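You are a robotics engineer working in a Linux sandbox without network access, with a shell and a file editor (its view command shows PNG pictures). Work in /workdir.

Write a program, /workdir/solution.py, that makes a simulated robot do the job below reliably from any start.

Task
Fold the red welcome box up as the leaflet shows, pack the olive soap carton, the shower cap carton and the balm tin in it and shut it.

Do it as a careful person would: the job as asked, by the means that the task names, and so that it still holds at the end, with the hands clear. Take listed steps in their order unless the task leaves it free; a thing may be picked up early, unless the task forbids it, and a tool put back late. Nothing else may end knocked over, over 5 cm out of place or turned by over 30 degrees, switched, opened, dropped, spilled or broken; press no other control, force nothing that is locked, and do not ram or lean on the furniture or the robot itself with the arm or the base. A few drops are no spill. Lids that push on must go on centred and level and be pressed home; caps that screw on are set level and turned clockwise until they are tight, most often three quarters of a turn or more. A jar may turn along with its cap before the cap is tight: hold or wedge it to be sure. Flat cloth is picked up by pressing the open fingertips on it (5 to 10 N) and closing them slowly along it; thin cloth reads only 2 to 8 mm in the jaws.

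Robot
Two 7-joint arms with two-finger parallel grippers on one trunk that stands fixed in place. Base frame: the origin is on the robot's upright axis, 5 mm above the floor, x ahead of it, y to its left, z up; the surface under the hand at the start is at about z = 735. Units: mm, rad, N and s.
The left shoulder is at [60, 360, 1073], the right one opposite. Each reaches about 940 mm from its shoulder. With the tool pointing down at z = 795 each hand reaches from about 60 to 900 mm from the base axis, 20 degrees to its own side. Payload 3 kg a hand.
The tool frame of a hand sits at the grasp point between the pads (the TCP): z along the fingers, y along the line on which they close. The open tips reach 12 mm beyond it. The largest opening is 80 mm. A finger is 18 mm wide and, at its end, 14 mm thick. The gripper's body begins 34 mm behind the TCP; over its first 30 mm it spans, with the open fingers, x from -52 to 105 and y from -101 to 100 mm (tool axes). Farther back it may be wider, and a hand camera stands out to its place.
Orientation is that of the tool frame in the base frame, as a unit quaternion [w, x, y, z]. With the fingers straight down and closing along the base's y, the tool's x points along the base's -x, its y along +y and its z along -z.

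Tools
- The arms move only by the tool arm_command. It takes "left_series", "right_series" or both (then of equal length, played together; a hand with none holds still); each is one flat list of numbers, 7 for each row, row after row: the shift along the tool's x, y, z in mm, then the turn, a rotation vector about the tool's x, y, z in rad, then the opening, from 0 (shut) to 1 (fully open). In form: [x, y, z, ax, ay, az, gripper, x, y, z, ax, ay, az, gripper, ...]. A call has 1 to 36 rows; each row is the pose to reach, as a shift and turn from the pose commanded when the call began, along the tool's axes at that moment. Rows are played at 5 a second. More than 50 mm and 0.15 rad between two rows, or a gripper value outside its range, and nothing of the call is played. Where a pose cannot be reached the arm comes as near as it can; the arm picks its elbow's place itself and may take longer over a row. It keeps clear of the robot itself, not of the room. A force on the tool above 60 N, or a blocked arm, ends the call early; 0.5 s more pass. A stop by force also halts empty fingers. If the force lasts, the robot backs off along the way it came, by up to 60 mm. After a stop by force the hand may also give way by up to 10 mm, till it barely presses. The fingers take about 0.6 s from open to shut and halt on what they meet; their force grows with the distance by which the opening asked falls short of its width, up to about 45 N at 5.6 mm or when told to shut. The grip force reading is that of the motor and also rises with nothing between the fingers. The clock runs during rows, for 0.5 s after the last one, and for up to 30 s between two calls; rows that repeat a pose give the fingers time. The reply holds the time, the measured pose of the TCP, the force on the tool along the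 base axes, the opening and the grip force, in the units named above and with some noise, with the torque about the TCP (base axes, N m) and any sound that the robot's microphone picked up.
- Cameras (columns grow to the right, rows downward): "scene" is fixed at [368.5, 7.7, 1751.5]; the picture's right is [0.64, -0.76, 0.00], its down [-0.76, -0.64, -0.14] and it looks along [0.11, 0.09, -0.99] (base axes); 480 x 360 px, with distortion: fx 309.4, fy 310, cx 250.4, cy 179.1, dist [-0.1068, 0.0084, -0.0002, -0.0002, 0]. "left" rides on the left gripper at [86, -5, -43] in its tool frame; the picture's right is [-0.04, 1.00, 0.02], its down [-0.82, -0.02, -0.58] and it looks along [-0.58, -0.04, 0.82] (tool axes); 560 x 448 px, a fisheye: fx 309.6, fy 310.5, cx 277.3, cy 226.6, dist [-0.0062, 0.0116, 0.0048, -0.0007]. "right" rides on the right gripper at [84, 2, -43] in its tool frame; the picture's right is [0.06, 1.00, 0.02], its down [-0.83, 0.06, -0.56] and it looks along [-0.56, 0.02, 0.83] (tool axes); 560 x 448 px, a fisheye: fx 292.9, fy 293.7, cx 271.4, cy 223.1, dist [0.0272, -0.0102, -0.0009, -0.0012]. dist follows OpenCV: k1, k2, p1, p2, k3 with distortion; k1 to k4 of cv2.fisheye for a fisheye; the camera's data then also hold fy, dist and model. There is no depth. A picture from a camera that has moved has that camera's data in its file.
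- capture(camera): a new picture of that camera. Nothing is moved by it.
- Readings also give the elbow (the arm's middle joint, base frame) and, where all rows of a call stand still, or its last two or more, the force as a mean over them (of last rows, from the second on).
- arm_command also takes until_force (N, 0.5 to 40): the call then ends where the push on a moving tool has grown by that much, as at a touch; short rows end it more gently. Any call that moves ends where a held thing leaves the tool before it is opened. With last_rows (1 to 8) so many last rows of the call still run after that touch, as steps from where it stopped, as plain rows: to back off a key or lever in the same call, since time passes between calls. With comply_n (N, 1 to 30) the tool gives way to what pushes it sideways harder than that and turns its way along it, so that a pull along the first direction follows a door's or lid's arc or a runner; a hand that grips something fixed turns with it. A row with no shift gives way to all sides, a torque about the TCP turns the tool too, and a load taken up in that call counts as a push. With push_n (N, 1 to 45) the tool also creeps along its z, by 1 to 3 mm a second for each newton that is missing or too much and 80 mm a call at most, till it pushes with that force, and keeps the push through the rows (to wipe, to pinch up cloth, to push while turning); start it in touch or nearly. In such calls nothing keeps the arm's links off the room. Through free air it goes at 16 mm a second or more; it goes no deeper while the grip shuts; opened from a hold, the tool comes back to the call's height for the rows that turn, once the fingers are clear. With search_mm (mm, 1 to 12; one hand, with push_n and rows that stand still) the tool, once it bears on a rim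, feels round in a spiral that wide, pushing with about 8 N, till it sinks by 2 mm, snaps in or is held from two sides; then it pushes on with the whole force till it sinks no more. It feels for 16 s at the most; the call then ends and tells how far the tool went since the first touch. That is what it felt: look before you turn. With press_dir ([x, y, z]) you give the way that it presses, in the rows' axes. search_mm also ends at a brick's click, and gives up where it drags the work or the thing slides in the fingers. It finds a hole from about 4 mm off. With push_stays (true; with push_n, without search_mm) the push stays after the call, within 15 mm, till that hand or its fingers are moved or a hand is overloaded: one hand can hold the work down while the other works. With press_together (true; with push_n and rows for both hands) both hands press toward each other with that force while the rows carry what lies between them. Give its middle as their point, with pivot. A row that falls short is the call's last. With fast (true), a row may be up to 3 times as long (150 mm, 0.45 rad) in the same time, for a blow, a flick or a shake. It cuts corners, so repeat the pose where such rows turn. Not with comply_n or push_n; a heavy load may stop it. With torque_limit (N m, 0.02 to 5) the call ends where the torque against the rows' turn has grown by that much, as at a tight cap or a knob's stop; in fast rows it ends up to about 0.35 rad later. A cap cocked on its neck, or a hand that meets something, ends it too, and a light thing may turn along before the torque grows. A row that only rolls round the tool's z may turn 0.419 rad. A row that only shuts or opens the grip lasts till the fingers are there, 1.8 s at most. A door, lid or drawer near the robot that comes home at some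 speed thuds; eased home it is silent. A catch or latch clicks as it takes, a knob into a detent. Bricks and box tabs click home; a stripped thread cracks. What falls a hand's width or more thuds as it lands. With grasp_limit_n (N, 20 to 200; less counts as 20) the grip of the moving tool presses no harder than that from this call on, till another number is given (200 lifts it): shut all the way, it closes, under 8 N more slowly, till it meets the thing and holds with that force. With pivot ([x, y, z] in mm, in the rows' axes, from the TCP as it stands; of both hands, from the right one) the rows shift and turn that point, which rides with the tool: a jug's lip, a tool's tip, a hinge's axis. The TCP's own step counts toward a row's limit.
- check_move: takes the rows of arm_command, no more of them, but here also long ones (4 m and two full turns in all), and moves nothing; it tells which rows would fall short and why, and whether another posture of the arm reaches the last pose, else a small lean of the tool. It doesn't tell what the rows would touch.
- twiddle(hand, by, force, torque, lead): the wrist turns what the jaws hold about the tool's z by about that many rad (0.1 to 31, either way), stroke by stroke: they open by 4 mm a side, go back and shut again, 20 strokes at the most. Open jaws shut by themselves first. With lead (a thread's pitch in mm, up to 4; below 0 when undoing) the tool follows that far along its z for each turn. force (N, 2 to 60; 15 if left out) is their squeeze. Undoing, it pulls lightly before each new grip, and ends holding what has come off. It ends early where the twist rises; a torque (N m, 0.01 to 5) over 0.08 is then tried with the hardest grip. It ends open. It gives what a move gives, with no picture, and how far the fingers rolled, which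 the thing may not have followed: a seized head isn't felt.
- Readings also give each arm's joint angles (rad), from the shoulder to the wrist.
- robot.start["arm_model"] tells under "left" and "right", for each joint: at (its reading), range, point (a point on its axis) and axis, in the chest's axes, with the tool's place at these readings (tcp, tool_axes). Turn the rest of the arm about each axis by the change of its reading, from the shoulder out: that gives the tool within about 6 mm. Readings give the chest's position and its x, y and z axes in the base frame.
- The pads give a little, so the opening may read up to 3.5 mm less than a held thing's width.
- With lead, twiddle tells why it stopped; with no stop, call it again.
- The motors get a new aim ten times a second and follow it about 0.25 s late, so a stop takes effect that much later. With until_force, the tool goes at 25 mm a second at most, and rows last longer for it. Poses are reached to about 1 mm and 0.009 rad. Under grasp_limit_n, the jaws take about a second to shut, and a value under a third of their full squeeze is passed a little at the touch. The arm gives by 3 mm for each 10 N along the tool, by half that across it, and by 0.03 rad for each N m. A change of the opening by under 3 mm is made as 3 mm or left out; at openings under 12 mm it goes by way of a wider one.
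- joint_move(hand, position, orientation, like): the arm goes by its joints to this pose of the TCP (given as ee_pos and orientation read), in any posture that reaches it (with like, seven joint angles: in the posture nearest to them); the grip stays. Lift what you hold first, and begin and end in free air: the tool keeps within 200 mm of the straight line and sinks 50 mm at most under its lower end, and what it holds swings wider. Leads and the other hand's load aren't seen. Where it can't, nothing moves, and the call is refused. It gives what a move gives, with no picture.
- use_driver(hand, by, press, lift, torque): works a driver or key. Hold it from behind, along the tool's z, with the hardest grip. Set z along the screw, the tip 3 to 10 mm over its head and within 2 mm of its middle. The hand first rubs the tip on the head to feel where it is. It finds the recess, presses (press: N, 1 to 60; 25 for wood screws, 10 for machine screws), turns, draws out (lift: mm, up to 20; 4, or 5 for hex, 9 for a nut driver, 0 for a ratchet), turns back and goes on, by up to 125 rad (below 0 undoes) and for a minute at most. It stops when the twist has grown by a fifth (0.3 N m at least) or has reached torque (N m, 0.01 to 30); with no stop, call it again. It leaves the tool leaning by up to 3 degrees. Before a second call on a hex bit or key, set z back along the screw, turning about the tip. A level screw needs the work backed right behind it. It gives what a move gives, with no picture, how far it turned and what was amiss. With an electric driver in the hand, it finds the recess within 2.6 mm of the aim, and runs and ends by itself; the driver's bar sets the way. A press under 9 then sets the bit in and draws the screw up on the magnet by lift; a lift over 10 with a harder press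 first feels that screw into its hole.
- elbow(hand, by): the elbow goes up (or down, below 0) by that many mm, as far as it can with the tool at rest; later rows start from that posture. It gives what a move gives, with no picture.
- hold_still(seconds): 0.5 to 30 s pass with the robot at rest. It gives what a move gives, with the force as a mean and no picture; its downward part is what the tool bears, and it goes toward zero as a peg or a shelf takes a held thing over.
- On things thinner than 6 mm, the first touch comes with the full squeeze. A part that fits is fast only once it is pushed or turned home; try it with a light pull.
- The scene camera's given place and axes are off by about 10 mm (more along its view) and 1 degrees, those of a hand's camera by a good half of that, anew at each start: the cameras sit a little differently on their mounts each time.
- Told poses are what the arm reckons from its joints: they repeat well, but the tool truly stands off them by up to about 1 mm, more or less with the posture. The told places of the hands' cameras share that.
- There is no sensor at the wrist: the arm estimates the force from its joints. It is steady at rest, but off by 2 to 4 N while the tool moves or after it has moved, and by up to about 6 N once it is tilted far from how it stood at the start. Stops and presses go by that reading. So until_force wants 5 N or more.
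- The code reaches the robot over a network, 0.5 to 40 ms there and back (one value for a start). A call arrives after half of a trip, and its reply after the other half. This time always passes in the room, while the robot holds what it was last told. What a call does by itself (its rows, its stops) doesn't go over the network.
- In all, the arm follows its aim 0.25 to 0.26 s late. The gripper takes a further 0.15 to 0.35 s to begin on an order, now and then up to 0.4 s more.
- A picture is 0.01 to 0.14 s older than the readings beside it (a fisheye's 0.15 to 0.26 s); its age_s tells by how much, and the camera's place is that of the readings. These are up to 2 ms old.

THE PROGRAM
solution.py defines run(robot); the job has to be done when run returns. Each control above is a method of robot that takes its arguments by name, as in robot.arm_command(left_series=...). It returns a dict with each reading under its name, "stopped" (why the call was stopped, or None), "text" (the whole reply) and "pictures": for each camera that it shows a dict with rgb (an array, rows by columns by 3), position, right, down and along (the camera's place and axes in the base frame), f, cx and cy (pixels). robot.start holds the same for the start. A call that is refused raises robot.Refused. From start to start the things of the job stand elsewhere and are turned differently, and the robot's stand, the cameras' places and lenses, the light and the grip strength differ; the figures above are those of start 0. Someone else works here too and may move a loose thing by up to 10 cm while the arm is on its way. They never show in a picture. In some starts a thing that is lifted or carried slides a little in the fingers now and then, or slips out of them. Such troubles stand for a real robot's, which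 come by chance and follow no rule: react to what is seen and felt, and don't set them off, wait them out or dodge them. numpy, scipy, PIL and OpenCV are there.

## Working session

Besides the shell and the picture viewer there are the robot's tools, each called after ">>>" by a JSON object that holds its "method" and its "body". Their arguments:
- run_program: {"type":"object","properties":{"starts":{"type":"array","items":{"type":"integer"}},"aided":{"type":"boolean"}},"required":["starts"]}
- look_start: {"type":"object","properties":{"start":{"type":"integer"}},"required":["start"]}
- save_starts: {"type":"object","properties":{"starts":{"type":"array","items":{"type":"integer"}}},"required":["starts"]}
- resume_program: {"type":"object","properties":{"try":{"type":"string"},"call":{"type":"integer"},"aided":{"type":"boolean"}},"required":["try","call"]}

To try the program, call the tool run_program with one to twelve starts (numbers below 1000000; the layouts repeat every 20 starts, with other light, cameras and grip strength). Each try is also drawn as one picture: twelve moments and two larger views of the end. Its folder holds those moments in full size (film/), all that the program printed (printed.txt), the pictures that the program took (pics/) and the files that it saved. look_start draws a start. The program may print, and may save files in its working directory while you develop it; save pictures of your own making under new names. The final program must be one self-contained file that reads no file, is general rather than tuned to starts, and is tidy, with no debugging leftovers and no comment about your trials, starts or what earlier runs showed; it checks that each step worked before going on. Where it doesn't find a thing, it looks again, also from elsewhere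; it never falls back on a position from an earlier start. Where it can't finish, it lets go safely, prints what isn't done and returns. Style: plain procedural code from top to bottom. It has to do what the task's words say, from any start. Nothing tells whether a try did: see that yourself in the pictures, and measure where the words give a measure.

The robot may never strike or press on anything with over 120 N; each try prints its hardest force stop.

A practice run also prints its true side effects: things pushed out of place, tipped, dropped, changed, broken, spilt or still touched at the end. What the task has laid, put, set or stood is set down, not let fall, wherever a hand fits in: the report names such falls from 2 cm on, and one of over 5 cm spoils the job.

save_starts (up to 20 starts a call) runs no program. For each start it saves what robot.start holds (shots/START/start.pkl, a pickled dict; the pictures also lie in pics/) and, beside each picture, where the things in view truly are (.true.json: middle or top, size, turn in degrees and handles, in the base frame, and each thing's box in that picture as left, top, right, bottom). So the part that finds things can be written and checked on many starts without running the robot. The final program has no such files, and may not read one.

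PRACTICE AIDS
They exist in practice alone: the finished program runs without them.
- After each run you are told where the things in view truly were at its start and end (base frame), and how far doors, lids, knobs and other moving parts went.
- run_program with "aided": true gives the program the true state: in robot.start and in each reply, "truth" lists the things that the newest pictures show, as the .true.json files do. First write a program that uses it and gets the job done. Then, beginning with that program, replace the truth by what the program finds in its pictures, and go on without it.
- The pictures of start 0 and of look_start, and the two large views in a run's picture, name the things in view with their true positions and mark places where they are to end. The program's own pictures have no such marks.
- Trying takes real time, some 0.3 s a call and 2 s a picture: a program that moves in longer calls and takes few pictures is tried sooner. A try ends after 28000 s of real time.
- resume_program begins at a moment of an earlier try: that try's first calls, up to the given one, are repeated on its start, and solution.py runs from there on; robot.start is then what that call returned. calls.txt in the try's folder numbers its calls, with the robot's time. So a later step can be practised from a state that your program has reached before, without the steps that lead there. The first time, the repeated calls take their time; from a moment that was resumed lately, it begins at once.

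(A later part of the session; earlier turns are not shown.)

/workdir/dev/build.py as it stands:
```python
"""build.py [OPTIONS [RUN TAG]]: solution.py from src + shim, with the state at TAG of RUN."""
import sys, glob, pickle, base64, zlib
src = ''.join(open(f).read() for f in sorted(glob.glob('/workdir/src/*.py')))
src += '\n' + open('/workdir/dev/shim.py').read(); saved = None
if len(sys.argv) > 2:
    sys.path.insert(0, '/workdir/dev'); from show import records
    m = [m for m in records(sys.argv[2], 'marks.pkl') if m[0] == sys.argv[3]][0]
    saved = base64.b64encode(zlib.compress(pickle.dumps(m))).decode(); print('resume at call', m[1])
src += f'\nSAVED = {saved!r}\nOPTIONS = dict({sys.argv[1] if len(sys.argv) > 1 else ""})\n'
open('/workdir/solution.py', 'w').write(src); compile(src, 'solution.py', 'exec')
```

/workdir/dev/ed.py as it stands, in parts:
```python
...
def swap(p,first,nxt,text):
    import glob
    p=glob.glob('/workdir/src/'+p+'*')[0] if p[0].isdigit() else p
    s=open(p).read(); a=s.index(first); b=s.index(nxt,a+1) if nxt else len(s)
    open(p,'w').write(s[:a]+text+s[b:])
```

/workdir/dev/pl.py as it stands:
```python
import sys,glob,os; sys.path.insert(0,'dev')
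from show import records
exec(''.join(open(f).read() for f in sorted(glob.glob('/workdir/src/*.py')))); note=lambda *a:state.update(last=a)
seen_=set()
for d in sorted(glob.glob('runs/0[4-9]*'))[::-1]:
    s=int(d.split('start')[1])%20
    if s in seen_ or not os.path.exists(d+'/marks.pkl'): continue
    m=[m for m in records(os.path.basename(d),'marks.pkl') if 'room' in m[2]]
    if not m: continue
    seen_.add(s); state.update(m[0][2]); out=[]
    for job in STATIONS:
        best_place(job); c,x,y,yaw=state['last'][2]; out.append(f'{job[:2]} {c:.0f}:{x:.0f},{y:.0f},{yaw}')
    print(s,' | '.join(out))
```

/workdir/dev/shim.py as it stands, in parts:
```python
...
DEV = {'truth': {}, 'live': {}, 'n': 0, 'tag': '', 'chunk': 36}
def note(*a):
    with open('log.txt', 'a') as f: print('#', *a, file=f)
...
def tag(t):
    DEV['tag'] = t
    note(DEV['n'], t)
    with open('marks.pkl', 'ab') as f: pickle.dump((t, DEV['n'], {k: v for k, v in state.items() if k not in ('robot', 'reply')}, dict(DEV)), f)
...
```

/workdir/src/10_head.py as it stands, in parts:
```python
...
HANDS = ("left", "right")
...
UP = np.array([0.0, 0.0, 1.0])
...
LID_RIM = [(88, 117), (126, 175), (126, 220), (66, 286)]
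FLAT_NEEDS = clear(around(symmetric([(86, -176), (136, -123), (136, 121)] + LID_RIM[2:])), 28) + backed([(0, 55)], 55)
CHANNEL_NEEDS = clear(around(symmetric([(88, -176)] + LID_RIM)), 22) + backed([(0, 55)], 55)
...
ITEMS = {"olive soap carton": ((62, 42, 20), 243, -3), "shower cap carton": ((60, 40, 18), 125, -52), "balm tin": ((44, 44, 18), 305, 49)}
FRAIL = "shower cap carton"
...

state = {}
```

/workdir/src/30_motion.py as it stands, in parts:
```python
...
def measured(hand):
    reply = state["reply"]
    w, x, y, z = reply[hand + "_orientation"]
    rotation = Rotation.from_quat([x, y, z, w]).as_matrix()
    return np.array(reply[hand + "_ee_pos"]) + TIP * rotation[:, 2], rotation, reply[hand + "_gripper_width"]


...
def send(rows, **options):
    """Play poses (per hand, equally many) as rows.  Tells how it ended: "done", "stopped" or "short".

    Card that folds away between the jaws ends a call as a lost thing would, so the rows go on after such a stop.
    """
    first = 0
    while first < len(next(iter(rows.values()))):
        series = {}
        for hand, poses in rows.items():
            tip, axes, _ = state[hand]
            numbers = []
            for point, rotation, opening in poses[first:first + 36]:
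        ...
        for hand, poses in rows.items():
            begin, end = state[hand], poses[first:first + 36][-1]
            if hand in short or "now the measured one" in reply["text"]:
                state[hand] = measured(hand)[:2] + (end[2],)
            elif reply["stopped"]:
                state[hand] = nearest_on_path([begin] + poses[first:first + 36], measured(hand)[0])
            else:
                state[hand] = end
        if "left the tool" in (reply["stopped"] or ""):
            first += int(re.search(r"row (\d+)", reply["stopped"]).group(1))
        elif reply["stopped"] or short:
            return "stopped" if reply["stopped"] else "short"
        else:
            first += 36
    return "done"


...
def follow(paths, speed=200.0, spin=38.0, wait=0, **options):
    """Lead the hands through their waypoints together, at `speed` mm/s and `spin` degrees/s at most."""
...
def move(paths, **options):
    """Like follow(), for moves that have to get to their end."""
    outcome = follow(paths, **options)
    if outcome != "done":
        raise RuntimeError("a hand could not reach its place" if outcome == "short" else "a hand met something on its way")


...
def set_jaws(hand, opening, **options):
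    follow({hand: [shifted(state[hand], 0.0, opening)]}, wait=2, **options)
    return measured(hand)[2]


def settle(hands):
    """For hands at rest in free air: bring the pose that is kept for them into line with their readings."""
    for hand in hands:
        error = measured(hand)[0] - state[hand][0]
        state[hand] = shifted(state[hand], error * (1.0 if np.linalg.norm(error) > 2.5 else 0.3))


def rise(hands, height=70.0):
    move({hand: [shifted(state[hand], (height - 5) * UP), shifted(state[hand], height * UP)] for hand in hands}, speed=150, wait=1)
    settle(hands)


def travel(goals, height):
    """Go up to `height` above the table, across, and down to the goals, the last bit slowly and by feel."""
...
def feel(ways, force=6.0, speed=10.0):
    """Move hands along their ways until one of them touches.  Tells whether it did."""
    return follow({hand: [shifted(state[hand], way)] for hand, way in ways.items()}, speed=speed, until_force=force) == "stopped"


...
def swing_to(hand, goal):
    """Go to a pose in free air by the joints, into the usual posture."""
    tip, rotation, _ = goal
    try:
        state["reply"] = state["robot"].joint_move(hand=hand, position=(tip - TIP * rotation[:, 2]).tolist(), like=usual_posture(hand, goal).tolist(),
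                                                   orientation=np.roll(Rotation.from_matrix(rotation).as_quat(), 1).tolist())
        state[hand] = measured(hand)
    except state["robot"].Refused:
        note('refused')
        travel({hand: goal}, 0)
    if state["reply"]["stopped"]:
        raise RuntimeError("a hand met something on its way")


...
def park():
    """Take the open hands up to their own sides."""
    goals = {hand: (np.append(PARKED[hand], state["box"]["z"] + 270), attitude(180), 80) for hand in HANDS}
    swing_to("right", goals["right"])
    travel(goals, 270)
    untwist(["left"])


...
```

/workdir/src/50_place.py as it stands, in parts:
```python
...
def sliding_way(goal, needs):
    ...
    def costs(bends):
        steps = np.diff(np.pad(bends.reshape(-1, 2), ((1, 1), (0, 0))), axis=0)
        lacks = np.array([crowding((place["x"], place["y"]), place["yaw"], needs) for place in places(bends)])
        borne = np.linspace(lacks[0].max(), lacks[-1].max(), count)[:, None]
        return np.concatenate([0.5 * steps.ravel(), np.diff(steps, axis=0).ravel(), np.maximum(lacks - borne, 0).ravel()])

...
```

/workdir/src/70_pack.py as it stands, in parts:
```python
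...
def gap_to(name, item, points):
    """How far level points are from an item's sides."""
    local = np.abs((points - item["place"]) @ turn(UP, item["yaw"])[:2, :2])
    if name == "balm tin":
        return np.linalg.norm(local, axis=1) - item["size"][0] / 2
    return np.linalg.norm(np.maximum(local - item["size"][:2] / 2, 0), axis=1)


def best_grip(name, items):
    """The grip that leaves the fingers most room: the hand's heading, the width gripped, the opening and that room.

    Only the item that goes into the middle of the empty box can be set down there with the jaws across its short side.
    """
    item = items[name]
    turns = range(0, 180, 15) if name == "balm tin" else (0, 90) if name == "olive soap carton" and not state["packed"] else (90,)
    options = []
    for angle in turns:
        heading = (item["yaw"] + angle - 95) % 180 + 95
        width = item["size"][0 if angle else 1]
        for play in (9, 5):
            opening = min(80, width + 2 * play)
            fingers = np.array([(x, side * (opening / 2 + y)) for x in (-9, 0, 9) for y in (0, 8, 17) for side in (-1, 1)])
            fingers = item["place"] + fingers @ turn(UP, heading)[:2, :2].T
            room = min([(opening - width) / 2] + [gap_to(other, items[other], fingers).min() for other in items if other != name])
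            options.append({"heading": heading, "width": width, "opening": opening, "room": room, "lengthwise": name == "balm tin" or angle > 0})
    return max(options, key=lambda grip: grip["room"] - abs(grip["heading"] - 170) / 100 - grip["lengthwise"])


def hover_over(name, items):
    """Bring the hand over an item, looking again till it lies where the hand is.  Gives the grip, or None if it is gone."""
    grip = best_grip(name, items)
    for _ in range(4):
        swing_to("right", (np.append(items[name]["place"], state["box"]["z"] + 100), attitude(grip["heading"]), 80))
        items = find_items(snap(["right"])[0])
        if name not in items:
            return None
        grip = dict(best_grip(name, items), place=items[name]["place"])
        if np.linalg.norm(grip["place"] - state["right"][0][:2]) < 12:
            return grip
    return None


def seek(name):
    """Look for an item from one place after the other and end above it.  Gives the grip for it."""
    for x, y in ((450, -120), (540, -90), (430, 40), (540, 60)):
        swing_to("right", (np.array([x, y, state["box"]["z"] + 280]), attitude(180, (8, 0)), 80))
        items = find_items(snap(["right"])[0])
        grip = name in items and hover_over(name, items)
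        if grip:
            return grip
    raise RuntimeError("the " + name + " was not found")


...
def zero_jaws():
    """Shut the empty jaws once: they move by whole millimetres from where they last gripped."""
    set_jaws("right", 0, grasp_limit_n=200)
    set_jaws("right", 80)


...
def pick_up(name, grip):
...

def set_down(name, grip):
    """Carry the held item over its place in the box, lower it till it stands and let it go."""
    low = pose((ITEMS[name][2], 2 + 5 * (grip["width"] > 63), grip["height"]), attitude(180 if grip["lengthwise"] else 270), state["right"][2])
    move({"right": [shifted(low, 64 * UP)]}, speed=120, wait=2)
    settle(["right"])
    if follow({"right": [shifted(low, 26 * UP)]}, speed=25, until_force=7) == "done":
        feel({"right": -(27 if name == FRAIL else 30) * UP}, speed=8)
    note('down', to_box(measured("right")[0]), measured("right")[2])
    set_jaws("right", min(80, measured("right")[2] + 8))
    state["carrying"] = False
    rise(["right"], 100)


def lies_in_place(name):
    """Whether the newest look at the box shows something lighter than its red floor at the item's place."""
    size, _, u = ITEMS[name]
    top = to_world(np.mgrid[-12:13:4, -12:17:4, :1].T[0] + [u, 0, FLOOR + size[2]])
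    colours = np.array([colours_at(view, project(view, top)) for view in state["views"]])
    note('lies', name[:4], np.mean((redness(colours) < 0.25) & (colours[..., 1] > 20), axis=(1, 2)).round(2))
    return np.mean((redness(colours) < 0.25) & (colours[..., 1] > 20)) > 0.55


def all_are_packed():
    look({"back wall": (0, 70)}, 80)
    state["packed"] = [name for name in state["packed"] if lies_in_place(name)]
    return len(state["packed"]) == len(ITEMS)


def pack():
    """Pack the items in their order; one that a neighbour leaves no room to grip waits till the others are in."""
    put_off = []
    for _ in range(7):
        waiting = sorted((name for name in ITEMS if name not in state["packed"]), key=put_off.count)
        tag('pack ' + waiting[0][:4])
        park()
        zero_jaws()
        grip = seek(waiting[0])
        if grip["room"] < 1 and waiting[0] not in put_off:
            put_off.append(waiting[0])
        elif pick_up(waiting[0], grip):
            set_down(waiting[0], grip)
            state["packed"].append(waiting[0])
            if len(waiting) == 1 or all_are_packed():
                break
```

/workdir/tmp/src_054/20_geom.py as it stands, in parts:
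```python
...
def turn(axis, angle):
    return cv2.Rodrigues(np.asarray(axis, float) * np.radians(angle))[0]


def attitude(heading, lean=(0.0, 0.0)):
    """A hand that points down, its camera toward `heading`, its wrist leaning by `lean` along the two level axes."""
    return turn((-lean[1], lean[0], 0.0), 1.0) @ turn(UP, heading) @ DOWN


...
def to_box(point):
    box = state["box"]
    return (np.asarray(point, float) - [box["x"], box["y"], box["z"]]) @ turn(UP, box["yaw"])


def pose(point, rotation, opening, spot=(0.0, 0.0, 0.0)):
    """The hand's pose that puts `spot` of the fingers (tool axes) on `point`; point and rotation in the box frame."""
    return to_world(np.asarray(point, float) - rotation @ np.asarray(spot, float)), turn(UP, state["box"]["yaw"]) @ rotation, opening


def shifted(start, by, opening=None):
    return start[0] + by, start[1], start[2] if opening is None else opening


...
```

```bash
cd /workdir && python3 - <<'E'
import sys; sys.path.insert(0,'dev'); from ed import *
sub('30','''Tells how it ended: "done", "stopped" or "short".

    Card that folds away between the jaws ends a call as a lost thing would, so the rows go on after such a stop.''','''Tells how it ended: "done", "stopped", "short" or "lost".

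    Card that folds away between open jaws ends a call as a lost thing would, so the rows go on after such a stop.''',
'''        if "left the tool" in (reply["stopped"] or ""):
            first''','''        if "left the tool" in (reply["stopped"] or ""):
            if any(hand + " hand" in reply["stopped"] and state[hand][2] == 0 for hand in HANDS):
                state["carrying"] = False
                return "lost"
            first''',
'''raise RuntimeError("a hand could not reach its place" if outcome == "short" else "a hand met something on its way")''','raise RuntimeError(TROUBLES[outcome])',
'raise RuntimeError("a hand met something on its way")','raise RuntimeError(TROUBLES["stopped"])')
sub('10','\nstate = {}','''TROUBLES = {"stopped": "a hand met something on its way", "short": "a hand could not reach its place", "lost": "the held thing slipped out"}

state = {}''')
sub('50','np.maximum(lacks - borne, 0).ravel()','2 * np.maximum(lacks - borne, 0).ravel()')
sub('10','LID_RIM[2:])), 28)','LID_RIM[2:])), 34)')
sub('70','''def best_grip(name, items):
    """The grip that leaves the fingers most room: the hand's heading, the width gripped, the opening and that room.
''','''def beyond_walls(points):
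    """How far level points lie outside the box's walls; below 0 inside."""
    box = state["box"]
    return np.max(np.abs((points - [box["x"], box["y"]]) @ turn(UP, box["yaw"])[:2, :2]) - [88, 68], axis=-1)


def best_grip(name, items):
    """The grip that leaves the fingers most room: its place, the hand's heading, the width gripped, the opening and that room.
''','''    turns = range(0, 180, 15) if name == "balm tin" else (0, 90) if name == "olive soap carton" and not state["packed"] else (90,)
''','''    either_way = name == "olive soap carton" and not state["packed"] and beyond_walls(item["place"]) > 0
    turns = range(0, 180, 15) if name == "balm tin" else (0, 90) if either_way else (90,)
''','''            room = min([(opening - width) / 2] + [gap_to(other, items[other], fingers).min() for other in items if other != name])
            options.append({"heading": heading,''','''            gaps = [gap_to(other, items[other], fingers).min() for other in items if other != name]
            room = min(gaps + [(opening - width) / 2, max(0, beyond_walls(fingers).min())])
            options.append({"place": item["place"], "heading": heading,''',
''' "room": room, "lengthwise"''',''' "room": room,
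                            "lengthwise"''',
'grip = dict(best_grip(name, items), place=items[name]["place"])','grip = best_grip(name, items)',
'''Look for an item from one place after the other and end above it.  Gives the grip for it.''','''Look for an item from one place after the other and, unless it lies in the box, end above it.  Gives the grip for it.''',
'''        grip = name in items and hover_over(name, items)
''','''        grip = name in items and (hover_over if beyond_walls(items[name]["place"]) > 0 else best_grip)(name, items)
''')
swap('70','def set_down','def lies_in_place','''def pose_in_box(name, grip):
    return pose((ITEMS[name][2], 2 + 5 * (grip["width"] > 63), grip["height"]), attitude(180 if grip["lengthwise"] else 270), state["right"][2])


def set_down(name, grip):
    """Carry the held item over its place in the box, lower it till it stands and let it go."""
    low = pose_in_box(name, grip)
    move({"right": [shifted(low, 64 * UP)]}, speed=120, wait=2)
    settle(["right"])
    if follow({"right": [shifted(low, 26 * UP)]}, speed=25, until_force=7) == "done":
        feel({"right": -(27 if name == FRAIL else 30) * UP}, speed=8)
    note('down', to_box(measured("right")[0]), measured("right")[2])
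    set_jaws("right", min(80, measured("right")[2] + 8))
    state["carrying"] = False
    rise(["right"], 100)


def draw_into_place(name, grip):
    """Press lightly on an item that has slipped into the box and slide it to its place."""
    travel({"right": (np.append(grip["place"], state["box"]["z"] + 72), attitude(grip["heading"]), 12)}, 120)
    if feel({"right": -58 * UP}, speed=8):
        grip["height"] = to_box(measured("right")[0])[2] - 2.5
        follow({"right": [pose_in_box(name, grip)]}, speed=15, until_force=10)
    rise(["right"], 90)


''')
swap('70','def pack():',None,'''def pack():
    """Pack the items in their order; one that a neighbour leaves no room to grip waits till the others are in."""
    put_off = []
    for _ in range(7):
        name = min((name for name in ITEMS if name not in state["packed"]), key=put_off.count)
        tag('pack ' + name[:4])
        park()
        zero_jaws()
        grip = seek(name)
        if beyond_walls(grip["place"]) <= 0:
            draw_into_place(name, grip)
        elif (grip["room"] >= 1 or name in put_off) and pick_up(name, grip):
            set_down(name, grip)
        else:
            put_off += [name] * int(grip["room"] < 1)
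            continue
        state["packed"].append(name)
        if len(state["packed"]) == len(ITEMS) or all_are_packed():
            break


''')
open('dev/shim.py','a').write('''if 'set_down' in globals():
    _set_down = set_down
    def set_down(name, grip):
        d = DEV.get('drop', {}).pop(name[:4], None)
        if d is not None:
            goal = shifted(pose_in_box(name, grip), 64 * UP); way = state['right'][0] - goal[0]
            move({'right': [shifted(goal, d * way / np.linalg.norm(way))]}, speed=120, wait=2); set_jaws('right', 80); set_jaws('right', goal[2])
        _set_down(name, grip)
''')
E
python3 dev/pl.py | sort -n | cut -c1-22 | tr '\n' ' '; python3 dev/build.py "tolerate=8,drop=dict(oliv=22,show=45,balm=85)" 063_start53 'pack oliv'
```

```text
0 wa 72:478,284,55 | f 1 wa 89:446,276,55 | f 2 wa 23:526,204,65 | f 3 wa 119:430,292,55 |  4 wa 39:486,76,55 | fr 5 wa 19:510,116,65 | f 6 wa 10:542,124,65 | f 7 wa 11:534,148,65 | f 8 wa 150:622,140,65 |  9 wa 48:478,228,55 | f 10 wa 43:494,244,55 |  11 wa 10:542,124,65 |  12 wa 21:510,140,65 |  13 wa 15:518,124,65 |  15 wa 40:582,100,65 |  16 wa 32:542,204,55 |  resume at call 262
```

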